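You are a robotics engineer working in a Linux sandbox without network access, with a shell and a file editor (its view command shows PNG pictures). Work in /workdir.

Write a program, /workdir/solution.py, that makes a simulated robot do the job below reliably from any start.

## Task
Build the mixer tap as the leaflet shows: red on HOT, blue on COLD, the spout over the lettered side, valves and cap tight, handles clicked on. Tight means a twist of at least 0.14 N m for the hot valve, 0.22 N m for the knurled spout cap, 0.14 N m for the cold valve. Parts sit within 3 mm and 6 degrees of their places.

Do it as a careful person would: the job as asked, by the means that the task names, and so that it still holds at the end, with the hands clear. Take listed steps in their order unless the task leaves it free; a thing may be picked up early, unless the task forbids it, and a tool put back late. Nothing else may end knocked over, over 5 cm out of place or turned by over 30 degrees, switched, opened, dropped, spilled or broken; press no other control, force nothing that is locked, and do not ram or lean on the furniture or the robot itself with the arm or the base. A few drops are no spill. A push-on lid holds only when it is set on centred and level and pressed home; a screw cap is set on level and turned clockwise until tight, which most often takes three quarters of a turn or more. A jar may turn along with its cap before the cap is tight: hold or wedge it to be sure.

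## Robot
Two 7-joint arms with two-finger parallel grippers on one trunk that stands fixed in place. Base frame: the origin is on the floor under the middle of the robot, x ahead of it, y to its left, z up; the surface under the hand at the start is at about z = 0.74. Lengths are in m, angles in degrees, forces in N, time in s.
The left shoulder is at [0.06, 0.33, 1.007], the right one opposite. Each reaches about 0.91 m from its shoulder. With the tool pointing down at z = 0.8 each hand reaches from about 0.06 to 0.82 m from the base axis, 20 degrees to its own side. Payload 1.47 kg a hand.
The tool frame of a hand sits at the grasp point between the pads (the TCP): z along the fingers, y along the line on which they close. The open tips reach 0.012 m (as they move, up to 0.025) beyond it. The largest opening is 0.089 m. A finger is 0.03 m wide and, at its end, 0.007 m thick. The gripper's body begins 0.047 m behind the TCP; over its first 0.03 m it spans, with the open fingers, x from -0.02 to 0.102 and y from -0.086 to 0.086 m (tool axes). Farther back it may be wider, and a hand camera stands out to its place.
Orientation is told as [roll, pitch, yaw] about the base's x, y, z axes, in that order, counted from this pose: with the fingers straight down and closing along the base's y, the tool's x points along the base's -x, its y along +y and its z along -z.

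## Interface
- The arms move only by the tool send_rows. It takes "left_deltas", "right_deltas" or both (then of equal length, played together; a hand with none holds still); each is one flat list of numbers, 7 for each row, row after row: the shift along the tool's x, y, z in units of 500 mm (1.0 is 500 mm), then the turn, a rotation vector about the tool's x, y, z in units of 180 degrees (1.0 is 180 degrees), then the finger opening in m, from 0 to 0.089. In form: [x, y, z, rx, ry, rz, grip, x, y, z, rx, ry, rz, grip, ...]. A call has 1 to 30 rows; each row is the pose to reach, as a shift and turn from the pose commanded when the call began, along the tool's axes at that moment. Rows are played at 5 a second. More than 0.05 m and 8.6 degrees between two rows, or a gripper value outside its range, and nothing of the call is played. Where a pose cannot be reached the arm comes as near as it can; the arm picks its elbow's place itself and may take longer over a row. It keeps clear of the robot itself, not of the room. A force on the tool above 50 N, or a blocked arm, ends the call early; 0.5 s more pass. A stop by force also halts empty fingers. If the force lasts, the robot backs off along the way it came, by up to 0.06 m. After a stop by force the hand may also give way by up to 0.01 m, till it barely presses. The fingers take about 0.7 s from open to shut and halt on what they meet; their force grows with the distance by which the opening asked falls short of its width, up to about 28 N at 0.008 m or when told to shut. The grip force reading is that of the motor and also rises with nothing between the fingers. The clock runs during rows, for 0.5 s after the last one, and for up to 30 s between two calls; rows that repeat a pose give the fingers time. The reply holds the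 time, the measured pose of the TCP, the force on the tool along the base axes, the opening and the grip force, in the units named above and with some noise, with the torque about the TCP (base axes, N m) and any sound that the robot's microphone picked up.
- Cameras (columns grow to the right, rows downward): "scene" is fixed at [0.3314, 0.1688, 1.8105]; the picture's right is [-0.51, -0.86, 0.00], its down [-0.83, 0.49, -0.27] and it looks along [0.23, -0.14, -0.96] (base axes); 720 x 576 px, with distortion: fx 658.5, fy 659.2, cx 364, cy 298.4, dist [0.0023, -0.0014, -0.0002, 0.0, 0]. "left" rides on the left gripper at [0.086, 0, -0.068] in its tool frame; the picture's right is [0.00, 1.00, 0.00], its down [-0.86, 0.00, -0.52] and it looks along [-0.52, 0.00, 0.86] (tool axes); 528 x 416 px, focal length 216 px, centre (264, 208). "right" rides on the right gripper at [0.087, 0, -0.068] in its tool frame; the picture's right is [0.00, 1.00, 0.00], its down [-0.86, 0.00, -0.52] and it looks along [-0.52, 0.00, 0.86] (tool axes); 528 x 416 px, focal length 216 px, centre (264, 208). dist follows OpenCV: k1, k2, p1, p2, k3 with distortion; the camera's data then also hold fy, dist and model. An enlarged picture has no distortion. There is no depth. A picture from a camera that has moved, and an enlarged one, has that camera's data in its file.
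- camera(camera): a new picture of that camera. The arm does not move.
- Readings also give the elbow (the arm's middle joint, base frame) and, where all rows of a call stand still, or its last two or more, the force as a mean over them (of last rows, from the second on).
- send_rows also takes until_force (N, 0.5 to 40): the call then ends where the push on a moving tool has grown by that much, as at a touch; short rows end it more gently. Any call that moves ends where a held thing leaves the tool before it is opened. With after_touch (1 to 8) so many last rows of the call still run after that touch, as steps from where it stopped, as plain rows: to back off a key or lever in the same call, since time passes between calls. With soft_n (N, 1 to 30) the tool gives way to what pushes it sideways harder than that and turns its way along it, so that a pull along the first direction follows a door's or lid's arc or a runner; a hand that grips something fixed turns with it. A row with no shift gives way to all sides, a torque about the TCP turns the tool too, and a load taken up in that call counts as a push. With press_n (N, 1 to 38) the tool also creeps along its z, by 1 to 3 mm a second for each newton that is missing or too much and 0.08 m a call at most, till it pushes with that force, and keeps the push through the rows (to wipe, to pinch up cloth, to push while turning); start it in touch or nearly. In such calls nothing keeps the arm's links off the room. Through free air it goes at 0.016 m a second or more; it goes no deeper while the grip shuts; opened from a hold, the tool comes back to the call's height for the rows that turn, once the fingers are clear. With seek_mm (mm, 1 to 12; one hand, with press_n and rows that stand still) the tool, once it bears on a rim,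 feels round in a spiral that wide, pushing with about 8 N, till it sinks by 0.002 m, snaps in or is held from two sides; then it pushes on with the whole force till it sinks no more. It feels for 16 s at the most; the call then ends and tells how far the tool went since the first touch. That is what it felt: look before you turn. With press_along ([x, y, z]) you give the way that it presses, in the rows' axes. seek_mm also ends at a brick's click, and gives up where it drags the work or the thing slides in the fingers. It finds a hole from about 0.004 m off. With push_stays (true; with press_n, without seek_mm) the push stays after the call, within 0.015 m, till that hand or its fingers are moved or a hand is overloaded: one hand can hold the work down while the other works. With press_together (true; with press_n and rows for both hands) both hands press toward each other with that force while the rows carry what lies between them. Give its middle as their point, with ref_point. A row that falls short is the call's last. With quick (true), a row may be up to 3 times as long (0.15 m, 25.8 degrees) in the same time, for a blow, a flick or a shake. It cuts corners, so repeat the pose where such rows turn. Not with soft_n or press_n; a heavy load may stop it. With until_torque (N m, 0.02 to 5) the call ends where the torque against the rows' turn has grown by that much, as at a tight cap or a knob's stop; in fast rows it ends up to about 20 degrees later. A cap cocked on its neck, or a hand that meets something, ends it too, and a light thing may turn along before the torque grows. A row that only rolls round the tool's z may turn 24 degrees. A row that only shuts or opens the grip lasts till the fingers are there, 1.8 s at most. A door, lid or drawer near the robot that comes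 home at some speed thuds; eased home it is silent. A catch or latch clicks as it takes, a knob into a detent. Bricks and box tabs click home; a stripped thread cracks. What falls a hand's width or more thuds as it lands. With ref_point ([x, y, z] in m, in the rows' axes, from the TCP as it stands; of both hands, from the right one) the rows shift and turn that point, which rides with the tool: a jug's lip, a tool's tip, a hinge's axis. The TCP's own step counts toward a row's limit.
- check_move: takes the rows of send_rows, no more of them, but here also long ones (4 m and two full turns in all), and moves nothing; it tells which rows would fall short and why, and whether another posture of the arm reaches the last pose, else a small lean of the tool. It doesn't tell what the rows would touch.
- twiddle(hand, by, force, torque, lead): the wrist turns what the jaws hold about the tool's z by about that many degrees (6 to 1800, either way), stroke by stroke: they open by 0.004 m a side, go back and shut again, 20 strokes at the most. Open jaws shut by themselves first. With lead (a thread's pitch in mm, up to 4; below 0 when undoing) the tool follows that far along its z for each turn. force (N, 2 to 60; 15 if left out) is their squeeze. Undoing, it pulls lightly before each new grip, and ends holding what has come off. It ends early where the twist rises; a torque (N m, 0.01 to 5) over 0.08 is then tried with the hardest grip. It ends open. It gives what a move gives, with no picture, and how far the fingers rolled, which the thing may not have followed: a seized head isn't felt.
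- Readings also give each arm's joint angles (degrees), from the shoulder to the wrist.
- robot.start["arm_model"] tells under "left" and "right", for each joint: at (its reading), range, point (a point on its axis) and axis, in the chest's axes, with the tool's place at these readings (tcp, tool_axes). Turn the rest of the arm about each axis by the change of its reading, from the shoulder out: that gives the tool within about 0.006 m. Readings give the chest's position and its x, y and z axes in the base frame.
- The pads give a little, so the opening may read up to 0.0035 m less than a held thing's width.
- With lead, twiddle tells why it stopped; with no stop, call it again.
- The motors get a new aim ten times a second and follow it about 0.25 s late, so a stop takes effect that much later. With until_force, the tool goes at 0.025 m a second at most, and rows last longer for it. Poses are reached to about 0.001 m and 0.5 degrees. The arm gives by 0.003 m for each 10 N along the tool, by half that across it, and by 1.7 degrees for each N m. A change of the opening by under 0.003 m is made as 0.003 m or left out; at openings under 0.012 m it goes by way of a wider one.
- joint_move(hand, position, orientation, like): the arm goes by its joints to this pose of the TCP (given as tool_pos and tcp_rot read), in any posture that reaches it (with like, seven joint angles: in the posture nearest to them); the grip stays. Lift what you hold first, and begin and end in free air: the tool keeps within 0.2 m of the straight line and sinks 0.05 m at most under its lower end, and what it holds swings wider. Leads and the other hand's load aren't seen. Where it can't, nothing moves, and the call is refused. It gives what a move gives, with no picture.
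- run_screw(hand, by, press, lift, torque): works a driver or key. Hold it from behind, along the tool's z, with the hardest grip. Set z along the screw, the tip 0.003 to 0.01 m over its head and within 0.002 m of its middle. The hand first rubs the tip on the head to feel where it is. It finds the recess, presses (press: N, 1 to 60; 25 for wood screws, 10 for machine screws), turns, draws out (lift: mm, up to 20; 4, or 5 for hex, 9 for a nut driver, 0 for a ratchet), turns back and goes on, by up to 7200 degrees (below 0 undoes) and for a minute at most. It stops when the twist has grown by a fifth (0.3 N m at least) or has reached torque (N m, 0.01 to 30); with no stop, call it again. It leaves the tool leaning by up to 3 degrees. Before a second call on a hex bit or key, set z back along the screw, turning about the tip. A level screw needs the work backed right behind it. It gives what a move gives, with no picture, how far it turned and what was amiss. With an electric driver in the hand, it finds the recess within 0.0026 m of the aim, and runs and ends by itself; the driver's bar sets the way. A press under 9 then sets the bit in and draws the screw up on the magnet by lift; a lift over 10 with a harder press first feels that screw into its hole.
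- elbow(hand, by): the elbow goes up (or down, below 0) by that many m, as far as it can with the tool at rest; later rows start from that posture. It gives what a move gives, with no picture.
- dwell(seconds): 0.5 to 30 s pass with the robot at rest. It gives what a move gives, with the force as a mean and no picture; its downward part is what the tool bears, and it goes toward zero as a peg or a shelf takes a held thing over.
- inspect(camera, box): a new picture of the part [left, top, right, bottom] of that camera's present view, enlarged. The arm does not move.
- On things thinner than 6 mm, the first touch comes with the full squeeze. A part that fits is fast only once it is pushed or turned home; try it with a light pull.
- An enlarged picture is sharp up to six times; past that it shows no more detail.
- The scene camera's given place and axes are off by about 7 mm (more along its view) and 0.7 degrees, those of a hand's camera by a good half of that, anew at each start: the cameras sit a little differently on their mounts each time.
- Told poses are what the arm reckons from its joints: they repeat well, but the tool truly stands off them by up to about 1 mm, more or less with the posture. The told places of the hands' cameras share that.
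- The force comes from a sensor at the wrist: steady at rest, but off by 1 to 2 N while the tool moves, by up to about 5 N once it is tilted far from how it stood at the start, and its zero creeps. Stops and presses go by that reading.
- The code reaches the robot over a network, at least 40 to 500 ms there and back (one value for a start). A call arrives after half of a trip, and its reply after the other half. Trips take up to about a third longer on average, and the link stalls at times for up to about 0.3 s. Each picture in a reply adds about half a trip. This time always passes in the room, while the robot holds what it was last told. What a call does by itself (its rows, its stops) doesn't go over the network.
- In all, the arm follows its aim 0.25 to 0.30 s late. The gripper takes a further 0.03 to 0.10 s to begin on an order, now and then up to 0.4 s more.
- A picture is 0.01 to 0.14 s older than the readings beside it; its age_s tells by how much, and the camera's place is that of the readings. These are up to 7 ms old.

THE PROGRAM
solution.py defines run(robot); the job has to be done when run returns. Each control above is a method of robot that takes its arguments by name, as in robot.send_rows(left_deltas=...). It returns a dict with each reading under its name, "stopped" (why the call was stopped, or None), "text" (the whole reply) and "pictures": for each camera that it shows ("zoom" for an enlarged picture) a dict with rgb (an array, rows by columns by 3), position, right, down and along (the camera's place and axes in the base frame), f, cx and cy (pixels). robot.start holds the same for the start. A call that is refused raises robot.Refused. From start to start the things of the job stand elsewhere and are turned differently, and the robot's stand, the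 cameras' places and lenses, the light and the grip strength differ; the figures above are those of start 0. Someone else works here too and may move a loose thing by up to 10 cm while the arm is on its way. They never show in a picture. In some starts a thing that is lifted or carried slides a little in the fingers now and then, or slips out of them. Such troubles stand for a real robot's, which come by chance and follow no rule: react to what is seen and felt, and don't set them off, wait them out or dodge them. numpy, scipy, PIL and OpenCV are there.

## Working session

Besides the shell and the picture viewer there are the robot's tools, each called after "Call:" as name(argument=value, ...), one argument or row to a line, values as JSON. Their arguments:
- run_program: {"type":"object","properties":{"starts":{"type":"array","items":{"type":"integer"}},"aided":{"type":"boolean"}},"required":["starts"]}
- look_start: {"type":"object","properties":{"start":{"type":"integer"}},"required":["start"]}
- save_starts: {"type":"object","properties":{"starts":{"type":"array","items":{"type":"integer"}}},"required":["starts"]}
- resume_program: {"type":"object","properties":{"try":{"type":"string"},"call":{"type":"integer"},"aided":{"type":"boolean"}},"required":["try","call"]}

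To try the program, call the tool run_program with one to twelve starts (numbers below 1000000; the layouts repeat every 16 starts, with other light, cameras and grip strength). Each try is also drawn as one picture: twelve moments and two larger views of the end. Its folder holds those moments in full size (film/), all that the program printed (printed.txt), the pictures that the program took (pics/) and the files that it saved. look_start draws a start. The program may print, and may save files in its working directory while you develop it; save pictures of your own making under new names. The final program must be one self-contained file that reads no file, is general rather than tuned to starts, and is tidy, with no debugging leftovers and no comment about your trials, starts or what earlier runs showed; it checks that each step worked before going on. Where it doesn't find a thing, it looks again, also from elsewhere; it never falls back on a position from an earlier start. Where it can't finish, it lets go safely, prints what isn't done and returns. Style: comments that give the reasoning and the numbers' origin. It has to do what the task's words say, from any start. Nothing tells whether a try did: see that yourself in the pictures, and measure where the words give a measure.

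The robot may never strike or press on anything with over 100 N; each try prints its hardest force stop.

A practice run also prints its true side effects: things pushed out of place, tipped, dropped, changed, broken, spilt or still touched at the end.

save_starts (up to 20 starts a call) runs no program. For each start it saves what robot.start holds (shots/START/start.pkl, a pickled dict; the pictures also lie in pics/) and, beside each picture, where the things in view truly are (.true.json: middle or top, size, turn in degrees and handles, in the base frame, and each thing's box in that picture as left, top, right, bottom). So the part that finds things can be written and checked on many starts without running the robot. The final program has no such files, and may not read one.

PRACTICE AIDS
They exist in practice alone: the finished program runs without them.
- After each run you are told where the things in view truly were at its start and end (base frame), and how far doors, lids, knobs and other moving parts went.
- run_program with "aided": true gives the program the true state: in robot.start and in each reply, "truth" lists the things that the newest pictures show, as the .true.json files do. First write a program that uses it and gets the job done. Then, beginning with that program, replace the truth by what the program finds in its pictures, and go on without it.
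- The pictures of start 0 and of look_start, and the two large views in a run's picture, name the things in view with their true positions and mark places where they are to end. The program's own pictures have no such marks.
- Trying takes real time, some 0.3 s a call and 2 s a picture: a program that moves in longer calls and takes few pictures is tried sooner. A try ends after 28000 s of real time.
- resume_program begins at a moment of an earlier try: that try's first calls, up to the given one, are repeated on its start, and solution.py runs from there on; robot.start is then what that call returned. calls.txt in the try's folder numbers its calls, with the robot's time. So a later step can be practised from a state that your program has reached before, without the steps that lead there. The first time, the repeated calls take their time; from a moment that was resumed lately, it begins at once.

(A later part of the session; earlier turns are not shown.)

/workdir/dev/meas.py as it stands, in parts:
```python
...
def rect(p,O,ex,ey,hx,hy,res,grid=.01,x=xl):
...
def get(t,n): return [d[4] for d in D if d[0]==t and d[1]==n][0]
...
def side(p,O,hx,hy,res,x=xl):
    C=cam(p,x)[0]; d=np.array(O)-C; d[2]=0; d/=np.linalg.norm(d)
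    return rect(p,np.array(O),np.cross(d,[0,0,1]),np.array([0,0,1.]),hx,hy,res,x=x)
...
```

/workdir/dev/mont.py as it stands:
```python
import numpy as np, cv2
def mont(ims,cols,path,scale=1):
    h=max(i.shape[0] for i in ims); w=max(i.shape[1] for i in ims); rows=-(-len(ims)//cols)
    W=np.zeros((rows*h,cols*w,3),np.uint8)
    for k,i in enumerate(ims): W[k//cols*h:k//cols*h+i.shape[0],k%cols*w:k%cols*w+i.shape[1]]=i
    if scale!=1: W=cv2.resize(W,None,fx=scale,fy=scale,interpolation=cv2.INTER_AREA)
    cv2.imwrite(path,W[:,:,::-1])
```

View /workdir/pics/a.png

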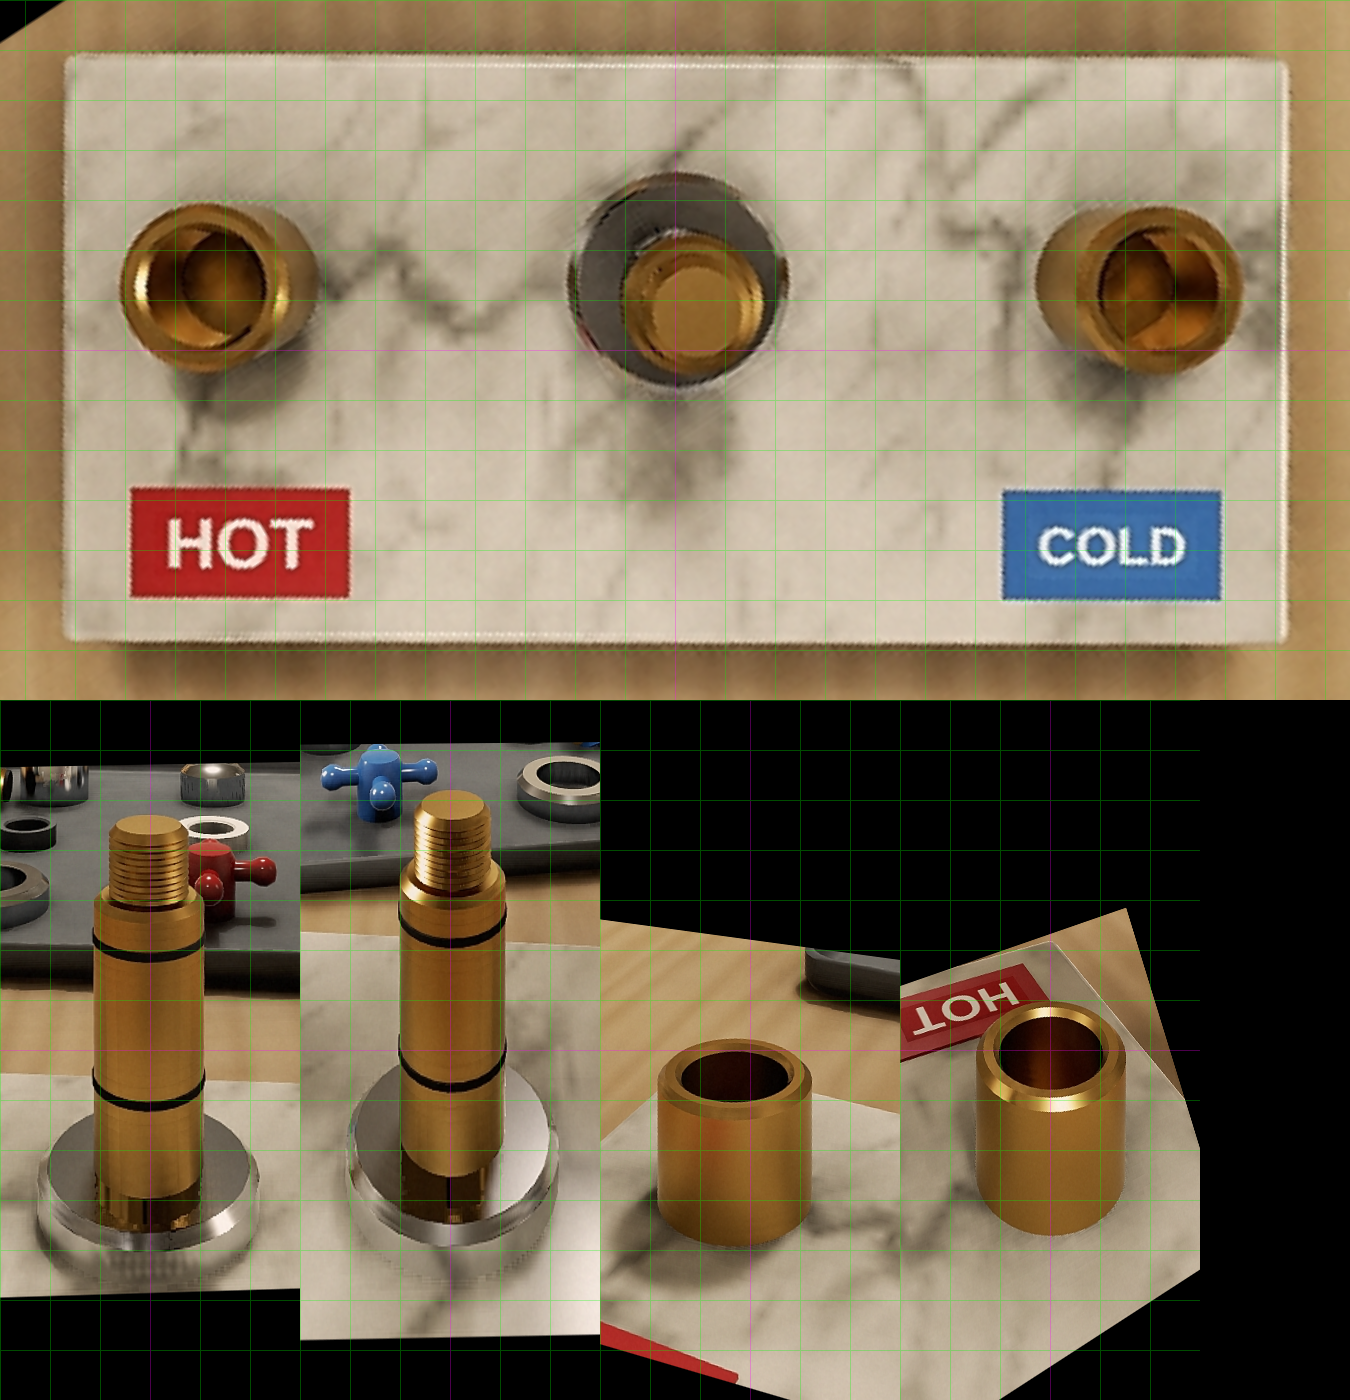

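```bash
cd /workdir; cat > dev/shapefit.py <<'E'
import pickle,sys,cv2,numpy as np
sys.path.insert(0,'dev')
from mont import mont
from scipy.spatial.transform import Rotation as Rot
from scipy.optimize import least_squares
from scipy.ndimage import map_coordinates
np.set_printoptions(precision=3,suppress=True,linewidth=150)
def Rz(a): return Rot.from_euler('z',a,degrees=True).as_matrix()
TH=np.arange(48)*2*np.pi/48; CS=np.c_[np.cos(TH),np.sin(TH),0*TH]; TS=np.c_[-np.sin(TH),np.cos(TH),0*TH]
def pts(prims,C):
    P=[];T=[];I=[]
    for k,e in enumerate(prims):
        if e[0]=='c': _,x,y,z,r=e; P.append(CS*r+[x,y,z]); T.append(TS)
        elif e[0]=='l':
            a,b=np.array(e[1],float),np.array(e[2],float); s=np.linspace(.12,.88,e[3] if len(e)>3 else 12)[:,None]
            P.append(a+(b-a)*s); T.append(np.tile((b-a)/np.linalg.norm(b-a),(len(s),1)))
        elif e[0]=='s':
            _,x,y,r,z0,z1=e; d=C[:2]-[x,y]; a=np.arctan2(d[1],d[0]); b=np.arccos(min(1,r/np.linalg.norm(d))); z=np.linspace(z0,z1,10)[1:-1]
            P.append(np.vstack([np.c_[z*0+x+r*np.cos(a+s*b),z*0+y+r*np.sin(a+s*b),z] for s in(1,-1)])); T.append(np.tile([0,0,1.],(16,1)))
        I.append(np.full(len(P[-1]),k))
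    return np.vstack(P),np.vstack(T),np.concatenate(I)
def visible(P,C,solids):
    d=C-P; d/=np.linalg.norm(d,axis=1)[:,None]; s=np.r_[np.arange(1,12,.7),np.arange(12,110,2)]
    Q=P[:,None]+d[:,None]*s[:,None]; hid=np.zeros(len(P),bool)
    for e in solids:
        if e[0]=='t':
            _,x,y,ri,ro,z0,z1=e; r=np.hypot(Q[...,0]-x,Q[...,1]-y)
            hid|=((r>ri+.25 if ri else r>=0)&(r<ro-.25)&(Q[...,2]>z0+.1)&(Q[...,2]<z1-.1)).any(1)
        else:
            hid|=(((Q@np.array(e[1]).T)<np.array(e[2])-.2).all(-1)).any(1)
    return ~hid
def camera(p,v,h,st):
    M=np.array([p['right'],p['down'],p['along']]).T; U,_,V=np.linalg.svd(M); M=U@V
    C=p['position']*1000+M@[v[h+k] for k in('tx','ty','tz')]+[v.get(st+k,0) for k in('tx','ty','tz')]
    M=Rot.from_rotvec([v.get(st+k,0) for k in('rx','ry','rz')],degrees=True).as_matrix()@M@Rot.from_rotvec([v[h+k] for k in('rx','ry','rz')],degrees=True).as_matrix()
    z=p['f']/216.1
    return C,M,p['f']*(1+v[h+'f']/100),np.array([p['cx']-.5+v[h+'cx']*z,p['cy']-.5+v[h+'cy']*z])
def pose(v,n): return np.array([v[n+'.x'],v[n+'.y'],v[n+'.z']]),Rot.from_euler('ZYZ',[v.get(n+'.yaw',0),v.get(n+'.tilt',0),v.get(n+'.roll',0)],degrees=True).as_matrix()
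def model(v,o):
    h,st,p,n,shape=o; C,M,f,c=camera(p,v,h,st); t,R=pose(v,n); pr,so=shape(v); Cl=R.T@(C-t)
    P,T,I=pts(pr,Cl)
    def pj(P): w=(P@R.T+t-C)@M; return c+f*w[:,:2]/w[:,2:],w[:,2]
    u,z=pj(P); return u,z/f,lambda:(pj(P+T*.1)[0]-u,visible(P,Cl,so),I)
def match(v,o,reach):
    u,mm,more=model(v,o); t,vis,I=more(); n=np.c_[-t[:,1],t[:,0]]; n/=np.linalg.norm(n,axis=1)[:,None]
    p=o[2]
    if 'g' not in p: p['g']=cv2.GaussianBlur(np.sqrt(p['rgb'].astype('f4')),(0,0),1.0)
    H,W=p['g'].shape[:2]; vis&=(u[:,0]>4)&(u[:,1]>4)&(u[:,0]<W-5)&(u[:,1]<H-5)&(mm>0)
    L=max(reach/np.median(mm),2.); s=np.arange(-np.ceil(L*2)-2,np.ceil(L*2)+2.1)/2
    Q=(u[:,None]+n[:,None]*s[:,None]).astype('f4'); pr=cv2.remap(p['g'],Q[...,0],Q[...,1],cv2.INTER_CUBIC,borderMode=cv2.BORDER_REPLICATE)
    g=np.linalg.norm(pr[:,2:]-pr[:,:-2],axis=2); s=s[1:-1]
    pk=(g[:,1:-1]>=g[:,2:])&(g[:,1:-1]>g[:,:-2]); sc=g[:,1:-1]*pk*np.exp(-(s[1:-1]/L)**2*1.5); k=sc.argmax(1)+1; i=np.arange(len(k))
    a,b,c=g[i,k-1],g[i,k],g[i,k+1]; off=s[k]+.5*np.clip(.5*(a-c)/(a-2*b+c-1e-9),-1,1)
    ok=vis&(sc.max(1)>.12)
    return ok,(u+n*off[:,None])[ok],n[ok],mm[ok],np.minimum(b[ok]/.6,1),I,vis
def fit(v,free,obs,reaches,prior={}):
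    for reach in reaches:
        Ms=[match(v,o,reach) for o in obs]
        def one(v,k): ok,q,n,mm,w,_,_=Ms[k]; return ((model(v,obs[k])[0][ok]-q)*n).sum(1)*mm
        for it in range(3):
            r=[one(v,k) for k in range(len(obs))]; A=np.zeros((len(free),len(free))); b=np.zeros(len(free))
            for k,o in enumerate(obs):
                J=np.zeros((len(r[k]),len(free)))
                for j,key in enumerate(free):
                    if key.startswith('@') and not key.startswith(o[1]): continue
                    if '.' in key and not key.startswith(o[3]+'.'): continue
                    w=dict(v); w[key]=v.get(key,0)+.01; J[:,j]=(one(w,k)-r[k])/.01
                sg=np.maximum(Ms[k][3]*.7,.08); W=Ms[k][4]/(1+(r[k]/max(reach/5,.08))**2)/sg**2/4
                A+=J.T@(J*W[:,None]); b+=J.T@(W*r[k])
            for j,key in enumerate(free):
                if key in prior: A[j,j]+=prior[key][1]**-2; b[j]+=(v.get(key,0)-prior[key][0])/prior[key][1]**2
                else: A[j,j]+=1
            d=-np.linalg.solve(A,b)
            for key,x in zip(free,d): v[key]=v.get(key,0)+x
        print(reach,'median',np.median(abs(np.concatenate(r))))
    return v
def draw(v,o):
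    im=o[2]['rgb'].copy(); u,mm,more=model(v,o); ok,q,n,mm,w,I,vis=match(v,o,.4)
    for a,k in zip(u[vis],ok[vis]): cv2.circle(im,tuple(int(x*16) for x in a),20,(0,255,0) if k else (255,0,255),-1,cv2.LINE_AA,4)
    return im
def rectangle(x,y,z,a,b,n=12): c=[(x-a,y-b,z),(x+a,y-b,z),(x+a,y+b,z),(x-a,y+b,z)]; return [('l',c[i],c[i-1],n) for i in range(4)]
def deck(v):
    pr=[];so=[]; y=v['sy']; H=v['H']
    for s in(-1,1):
        x=s*v['sx']; pr+=rectangle(s*v['lx'],v['ly'],v['lz'],v['la'],v['lb'])
        pr+=[('s',x,y,v['so'],H,v['sh']-2),('c',x,y,v['sh'],v['st']),('c',x,y,v['sh'],v['sm']),('c',x,y,v['sc'],v['so']),('c',x,y,v['sd'],v['si']),('c',x,y,H,v['so'])]
        so+=[('t',x,y,v['si'],v['so'],H-5,v['sc']),('t',x,y,v['sm'],v['st'],H,v['sh'])]
    pr+=[('s',0,y,v['pr'],v['fh'],v['ph']-2),('s',0,y,v['tr'],v['ph'],v['top']-2),('c',0,y,v['top'],v['tt']),('c',0,y,v['fh'],v['ft']),('c',0,y,v['fh'],v['pr']),('c',0,y,v['pc'],v['pr']),('c',0,y,v['ph'],v['pt']),('c',0,y,v['fc'],v['fr'])]
    so+=[('t',0,y,0,v['pr'],H,v['pc']),('t',0,y,0,v['tr'],H,v['top']-1.5),('t',0,y,0,v['ft'],H,v['fh'])]
    pr+=rectangle(0,0,v['eh'],125,60,30)
    so+=[('b',[[1,0,0],[-1,0,0],[0,1,0],[0,-1,0],[0,0,1]],[125,125,60,60,H])]
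    return pr,so
if __name__=='__main__':
    D=pickle.load(open('runs/004_start0/D.pkl','rb'))
    v={'left'+k:x for k,x in zip('tx ty tz rx ry rz f cx cy'.split(),[3.3,1,6,-.25,-.15,-.4,0,0,0])}
    S=dict(sy=15,H=30,sx=90,lx=89,ly=-39.5,lz=30.5,la=22.4,lb=11.2,so=16,sh=56,st=14.5,sm=12,sc=54.5,sd=55,si=11,pr=11,fh=36,ph=94,tr=8,top=108,tt=6.5,ft=20.5,pc=92,pt=9,fc=34.5,fr=22,eh=29)
    v.update(S); v.update({'deck.x':596,'deck.y':82,'deck.z':740,'deck.yaw':-5})
    obs=[('left','@'+d[0]+'_',d[4],'deck',deck) for d in D if d[0].startswith('deck') and d[1]!='wide']
    mount=['left'+k for k in 'tx ty tz rx ry rz'.split()]; dp=['deck.x','deck.y','deck.yaw']
    st={o[1]+k:(0,.5 if k[0]=='t' else .08) for o in obs for k in 'tx ty tz rx ry rz'.split()}
    fit(v,mount+dp,obs,[4,3,2])
    fit(v,mount+dp+'sx sy lx ly la lb so pr sh'.split(),obs,[2,1.5])
    fit(v,mount+dp+list(S)+list(st)+['leftf','leftcx','leftcy','deck.z'],obs,[1.2,.8,.6,.5,.4],{**st,'top':(108,.1),'deck.z':(740,.5)})
    print({k:round(float(x),2) for k,x in v.items()})
    pickle.dump(v,open('dev/v.pkl','wb'))
    mont([draw(v,o) for o in obs if o[1] in('@deck90_','@deck150_','@deck300_')],4,'pics/a.png')
E
time python3 dev/shapefit.py
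```

```text
4 median 0.6799617436564255
3 median 0.523925299335809
2 median 0.42697650948801824
2 median 0.3444399384483292
1.5 median 0.2994379238738035
1.2 median 0.11913698613792992
0.8 median 0.08025463996416177
0.6 median 0.070854833180064
0.5 median 0.0688536384228824
0.4 median 0.06662393544311432
{'lefttx': 3.32, 'leftty': 1.15, 'lefttz': 6.22, 'leftrx': -0.19, 'leftry': -0.1, 'leftrz': -0.51, 'leftf': -0.26, 'leftcx': 0.04, 'leftcy': -0.24, 'sy': 15.2, 'H': 31.74, 'sx': 89.44, 'lx': 89.3, 'ly': -38.7, 'lz': 32.55, 'la': 22.56, 'lb': 11.24, 'so': 15.73, 'sh': 57.18, 'st': 14.22, 'sm': 12.15, 'sc': 55.62, 'sd': 55.91, 'si': 10.92, 'pr': 11.14, 'fh': 39.39, 'ph': 94.62, 'tr': 8.11, 'top': 108.0, 'tt': 6.59, 'ft': 20.4, 'pc': 92.41, 'pt': 8.16, 'fc': 37.16, 'fr': 22.15, 'eh': 29.96, 'deck.x': 595.85, 'deck.y': 81.44, 'deck.z': 740.01, 'deck.yaw': -5.09, '@deck0_tx': -0.0, '@deck0_ty': -0.04, '@deck0_tz': -0.03, '@deck0_rx': 0.09, '@deck0_ry': -0.01, '@deck0_rz': 0.02, '@deck60_tx': 0.06, '@deck60_ty': 0.24, '@deck60_tz': 0.01, '@deck60_rx': 0.07, '@deck60_ry': -0.01, '@deck60_rz': 0.02, '@deck90_tx': -0.08, '@deck90_ty': -0.06, '@deck90_tz': 0.11, '@deck90_rx': 0.06, '@deck90_ry': -0.02, '@deck90_rz': -0.04, '@deck150_tx': 0.12, '@deck150_ty': -0.05, '@deck150_tz': 0.72, '@deck150_rx': 0.08, '@deck150_ry': 0.01, '@deck150_rz': -0.02, '@deck230_tx': -0.13, '@deck230_ty': 0.03, '@deck230_tz': -0.27, '@deck230_rx': 0.06, '@deck230_ry': 0.0, '@deck230_rz': -0.01, '@deck270_tx': 0.06, '@deck270_ty': -0.07, '@deck270_tz': -0.41, '@deck270_rx': 0.07, '@deck270_ry': -0.01, '@deck270_rz': 0.02, '@deck300_tx': -0.03, '@deck300_ty': -0.03, '@deck300_tz': -0.14, '@deck300_rx': 0.05, '@deck300_ry': 0.03, '@deck300_rz': 0.01}
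real	0m15.630s
user	0m25.080s
sys	0m0.503s
```

View /workdir/pics/a.png

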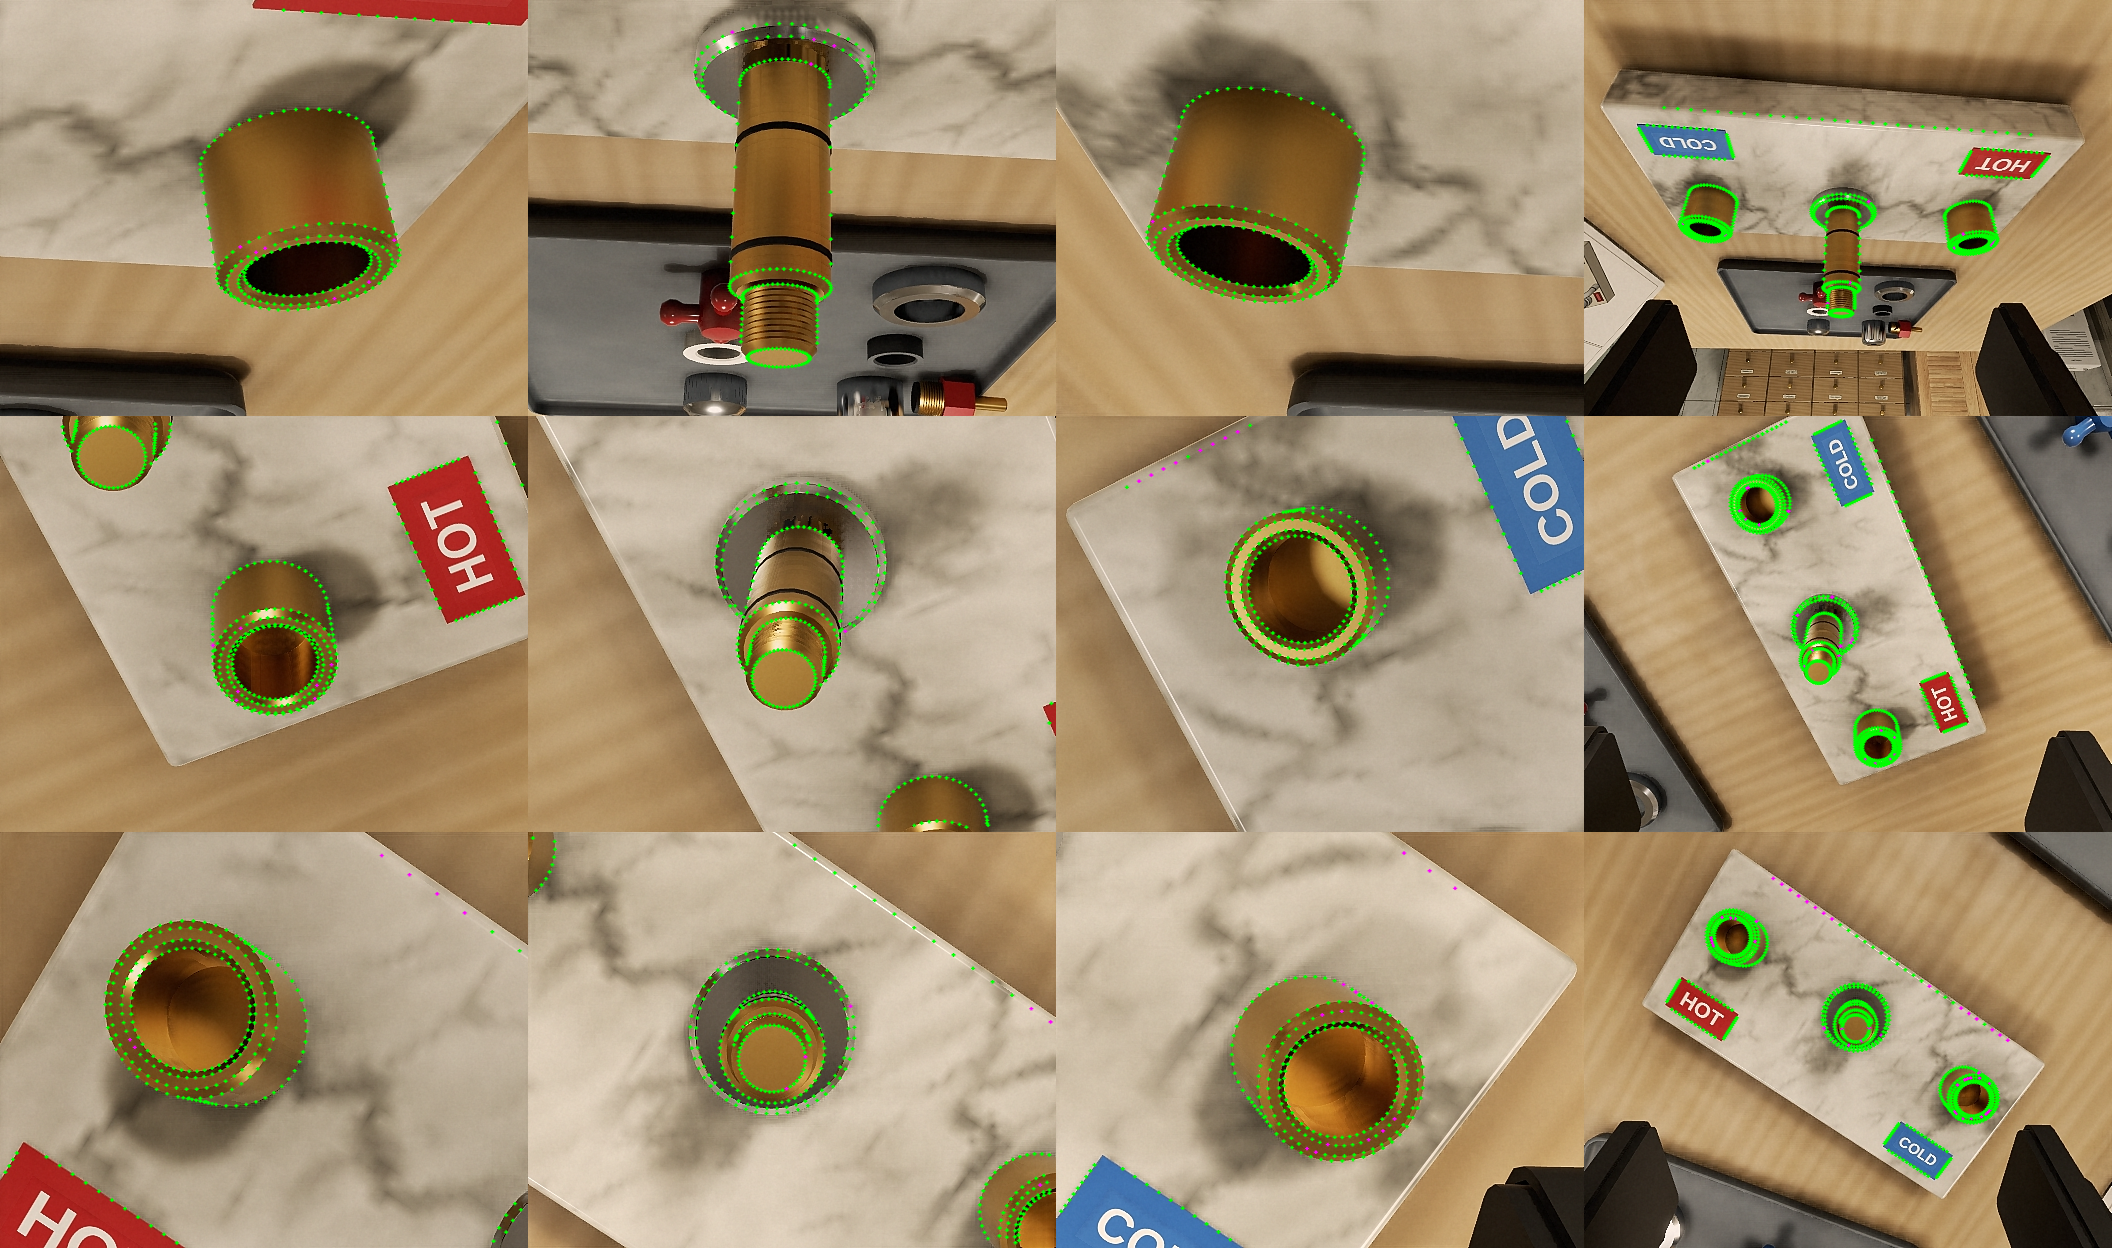

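```bash
cd /workdir; cat > dev/meas2.py <<'E'
from meas import *
x=np.r_[.0033,.00115,.008,np.radians([-.15,-.1,-.5]),0,0]; z=np.zeros(8)
ims=[side(get('L270','chrome_base_ring'),[.534,.325,.744],.03,.04,.0002,x),side(get('L100','chrome_shroud'),[.551,.494,.764],.03,.04,.0002,x),side(get('L270','white_glide_ring'),[.638,.405,.744],.03,.04,.0002,x),side(get('L270','hot_cross_handle'),[.629,.316,.754],.03,.04,.0002,x),side(get('L100','knurled_spout_cap'),[.646,.49,.754],.03,.04,.0002,x),side(get('L270','collar'),[.543,.414,.754],.03,.04,.0002,x)]
a=np.hstack(ims)
R=Rz(8); R2=Rz(156); R3=Rz(-96)
b=np.hstack([rect(get('R-10','swan_neck_spout'),np.array([.673,-.257,.784]),-R[:,1],R[:,2],.08,.045,.0002,x=z),rect(get('R-310','cold_valve'),np.array([.511,-.2,.757]),R2[:,0],R2[:,1],.04,.045,.0002,x=z),rect(get('L45','hot_cross_handle'),np.array([.629,.316,.765]),R3[:,0],R3[:,1],.04,.045,.0002,x=x)])
c=np.hstack([get('R-310','swan_neck_spout')['rgb'],get('R-90','swan_neck_spout')['rgb'],get('R-270','cold_valve')['rgb']])
mont([a,b,c],1,'pics/a.png')
E
cd /workdir; PYTHONPATH=dev python3 dev/meas2.py
```

```text
Traceback (most recent call last):
  File "/workdir/dev/meas2.py", line 1, in <module>
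    from meas import *
  File "/workdir/dev/meas.py", line 1, in <module>
    import pickle,sys,cv2,numpy as np
ModuleNotFoundError: No module named 'cv2'
```

View /workdir/pics/a.png

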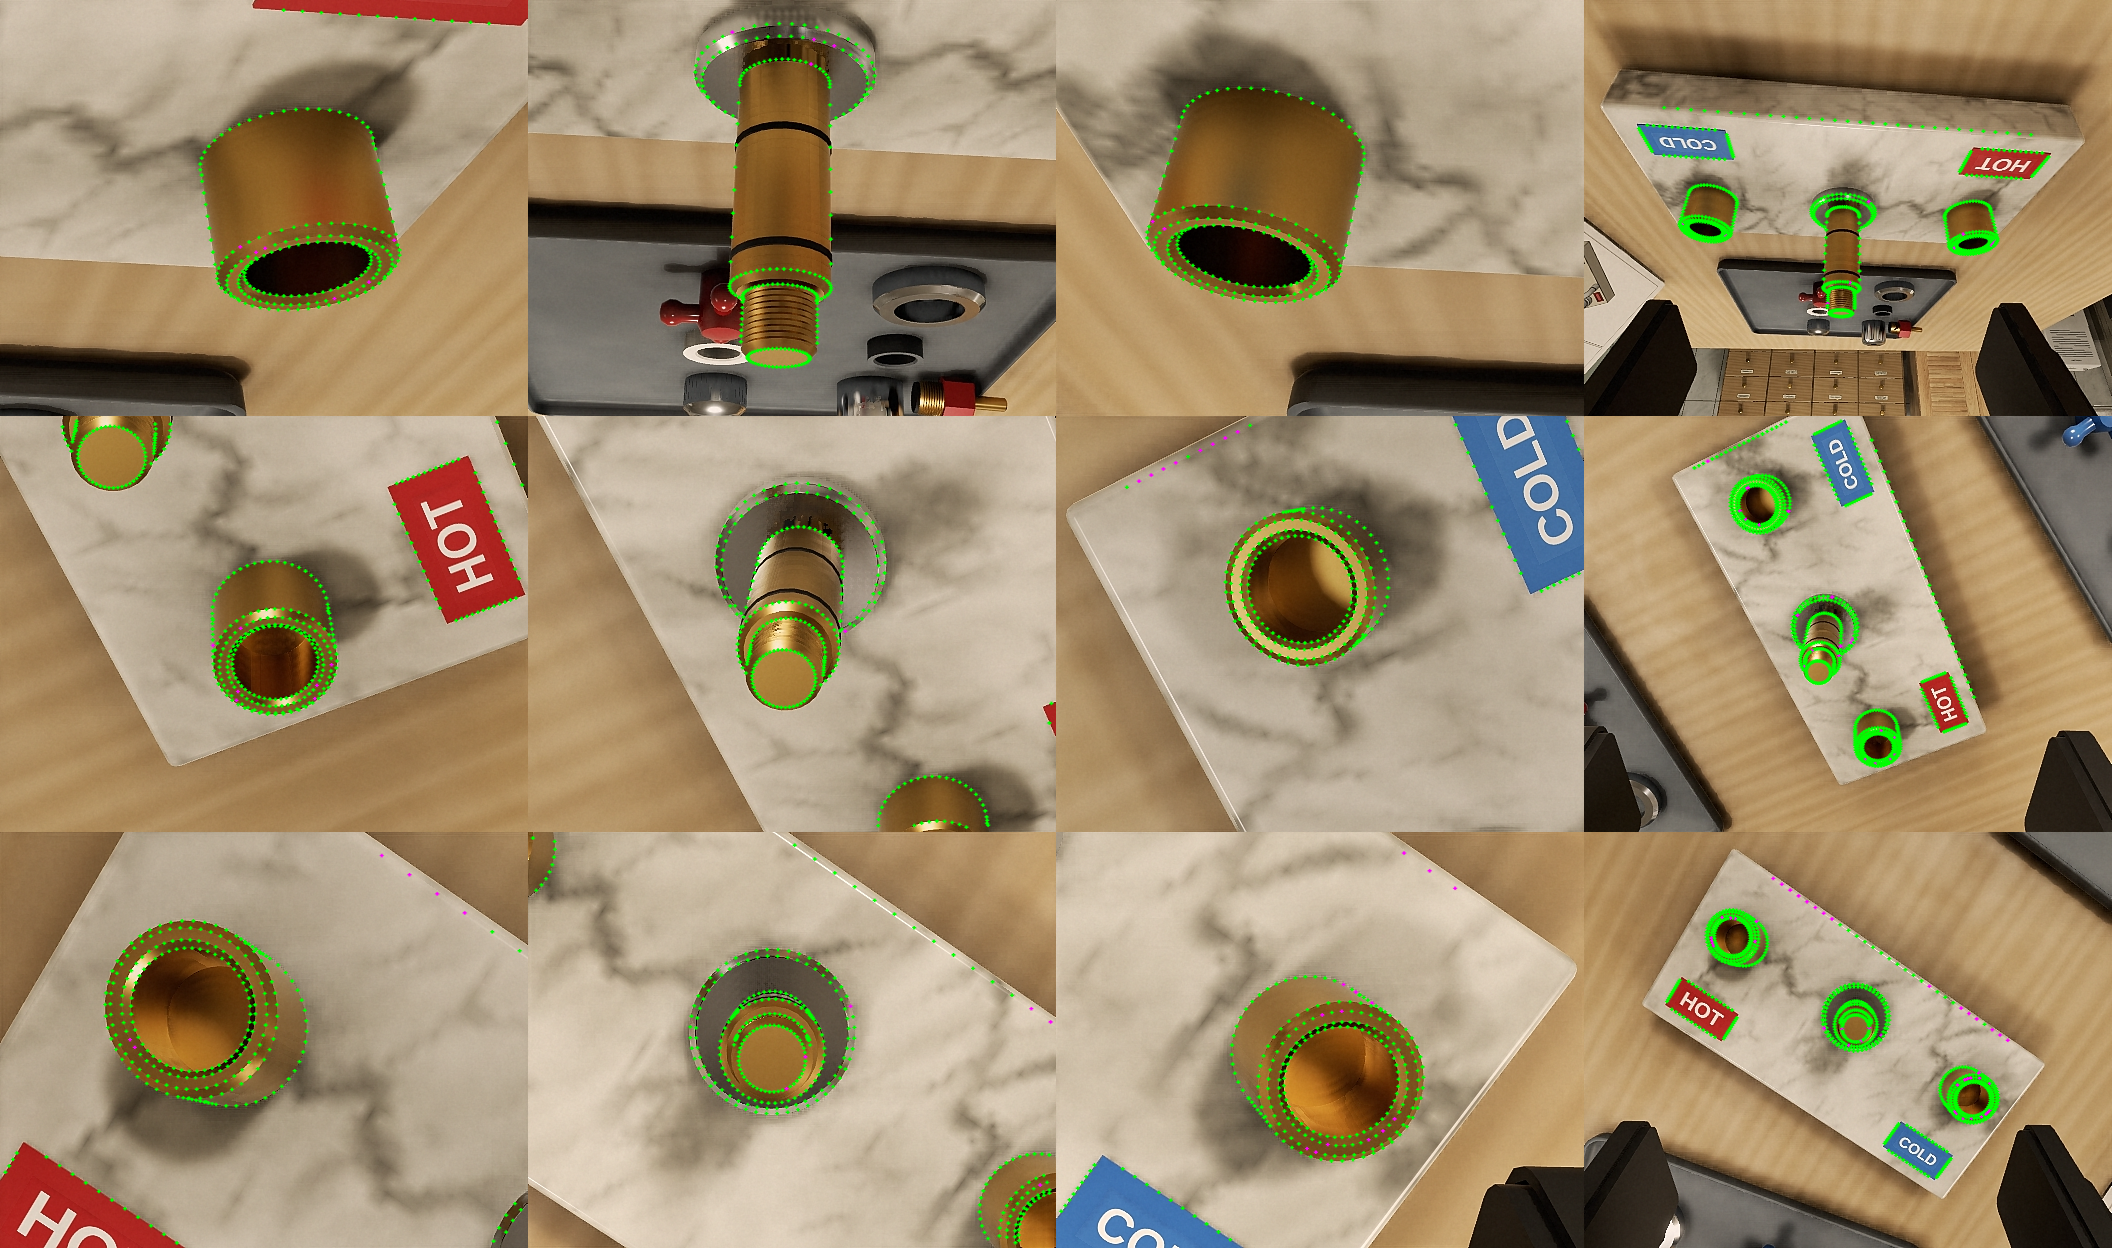

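```bash
cd /workdir; python3 dev/meas2.py && echo ok
```

```text
ok
```

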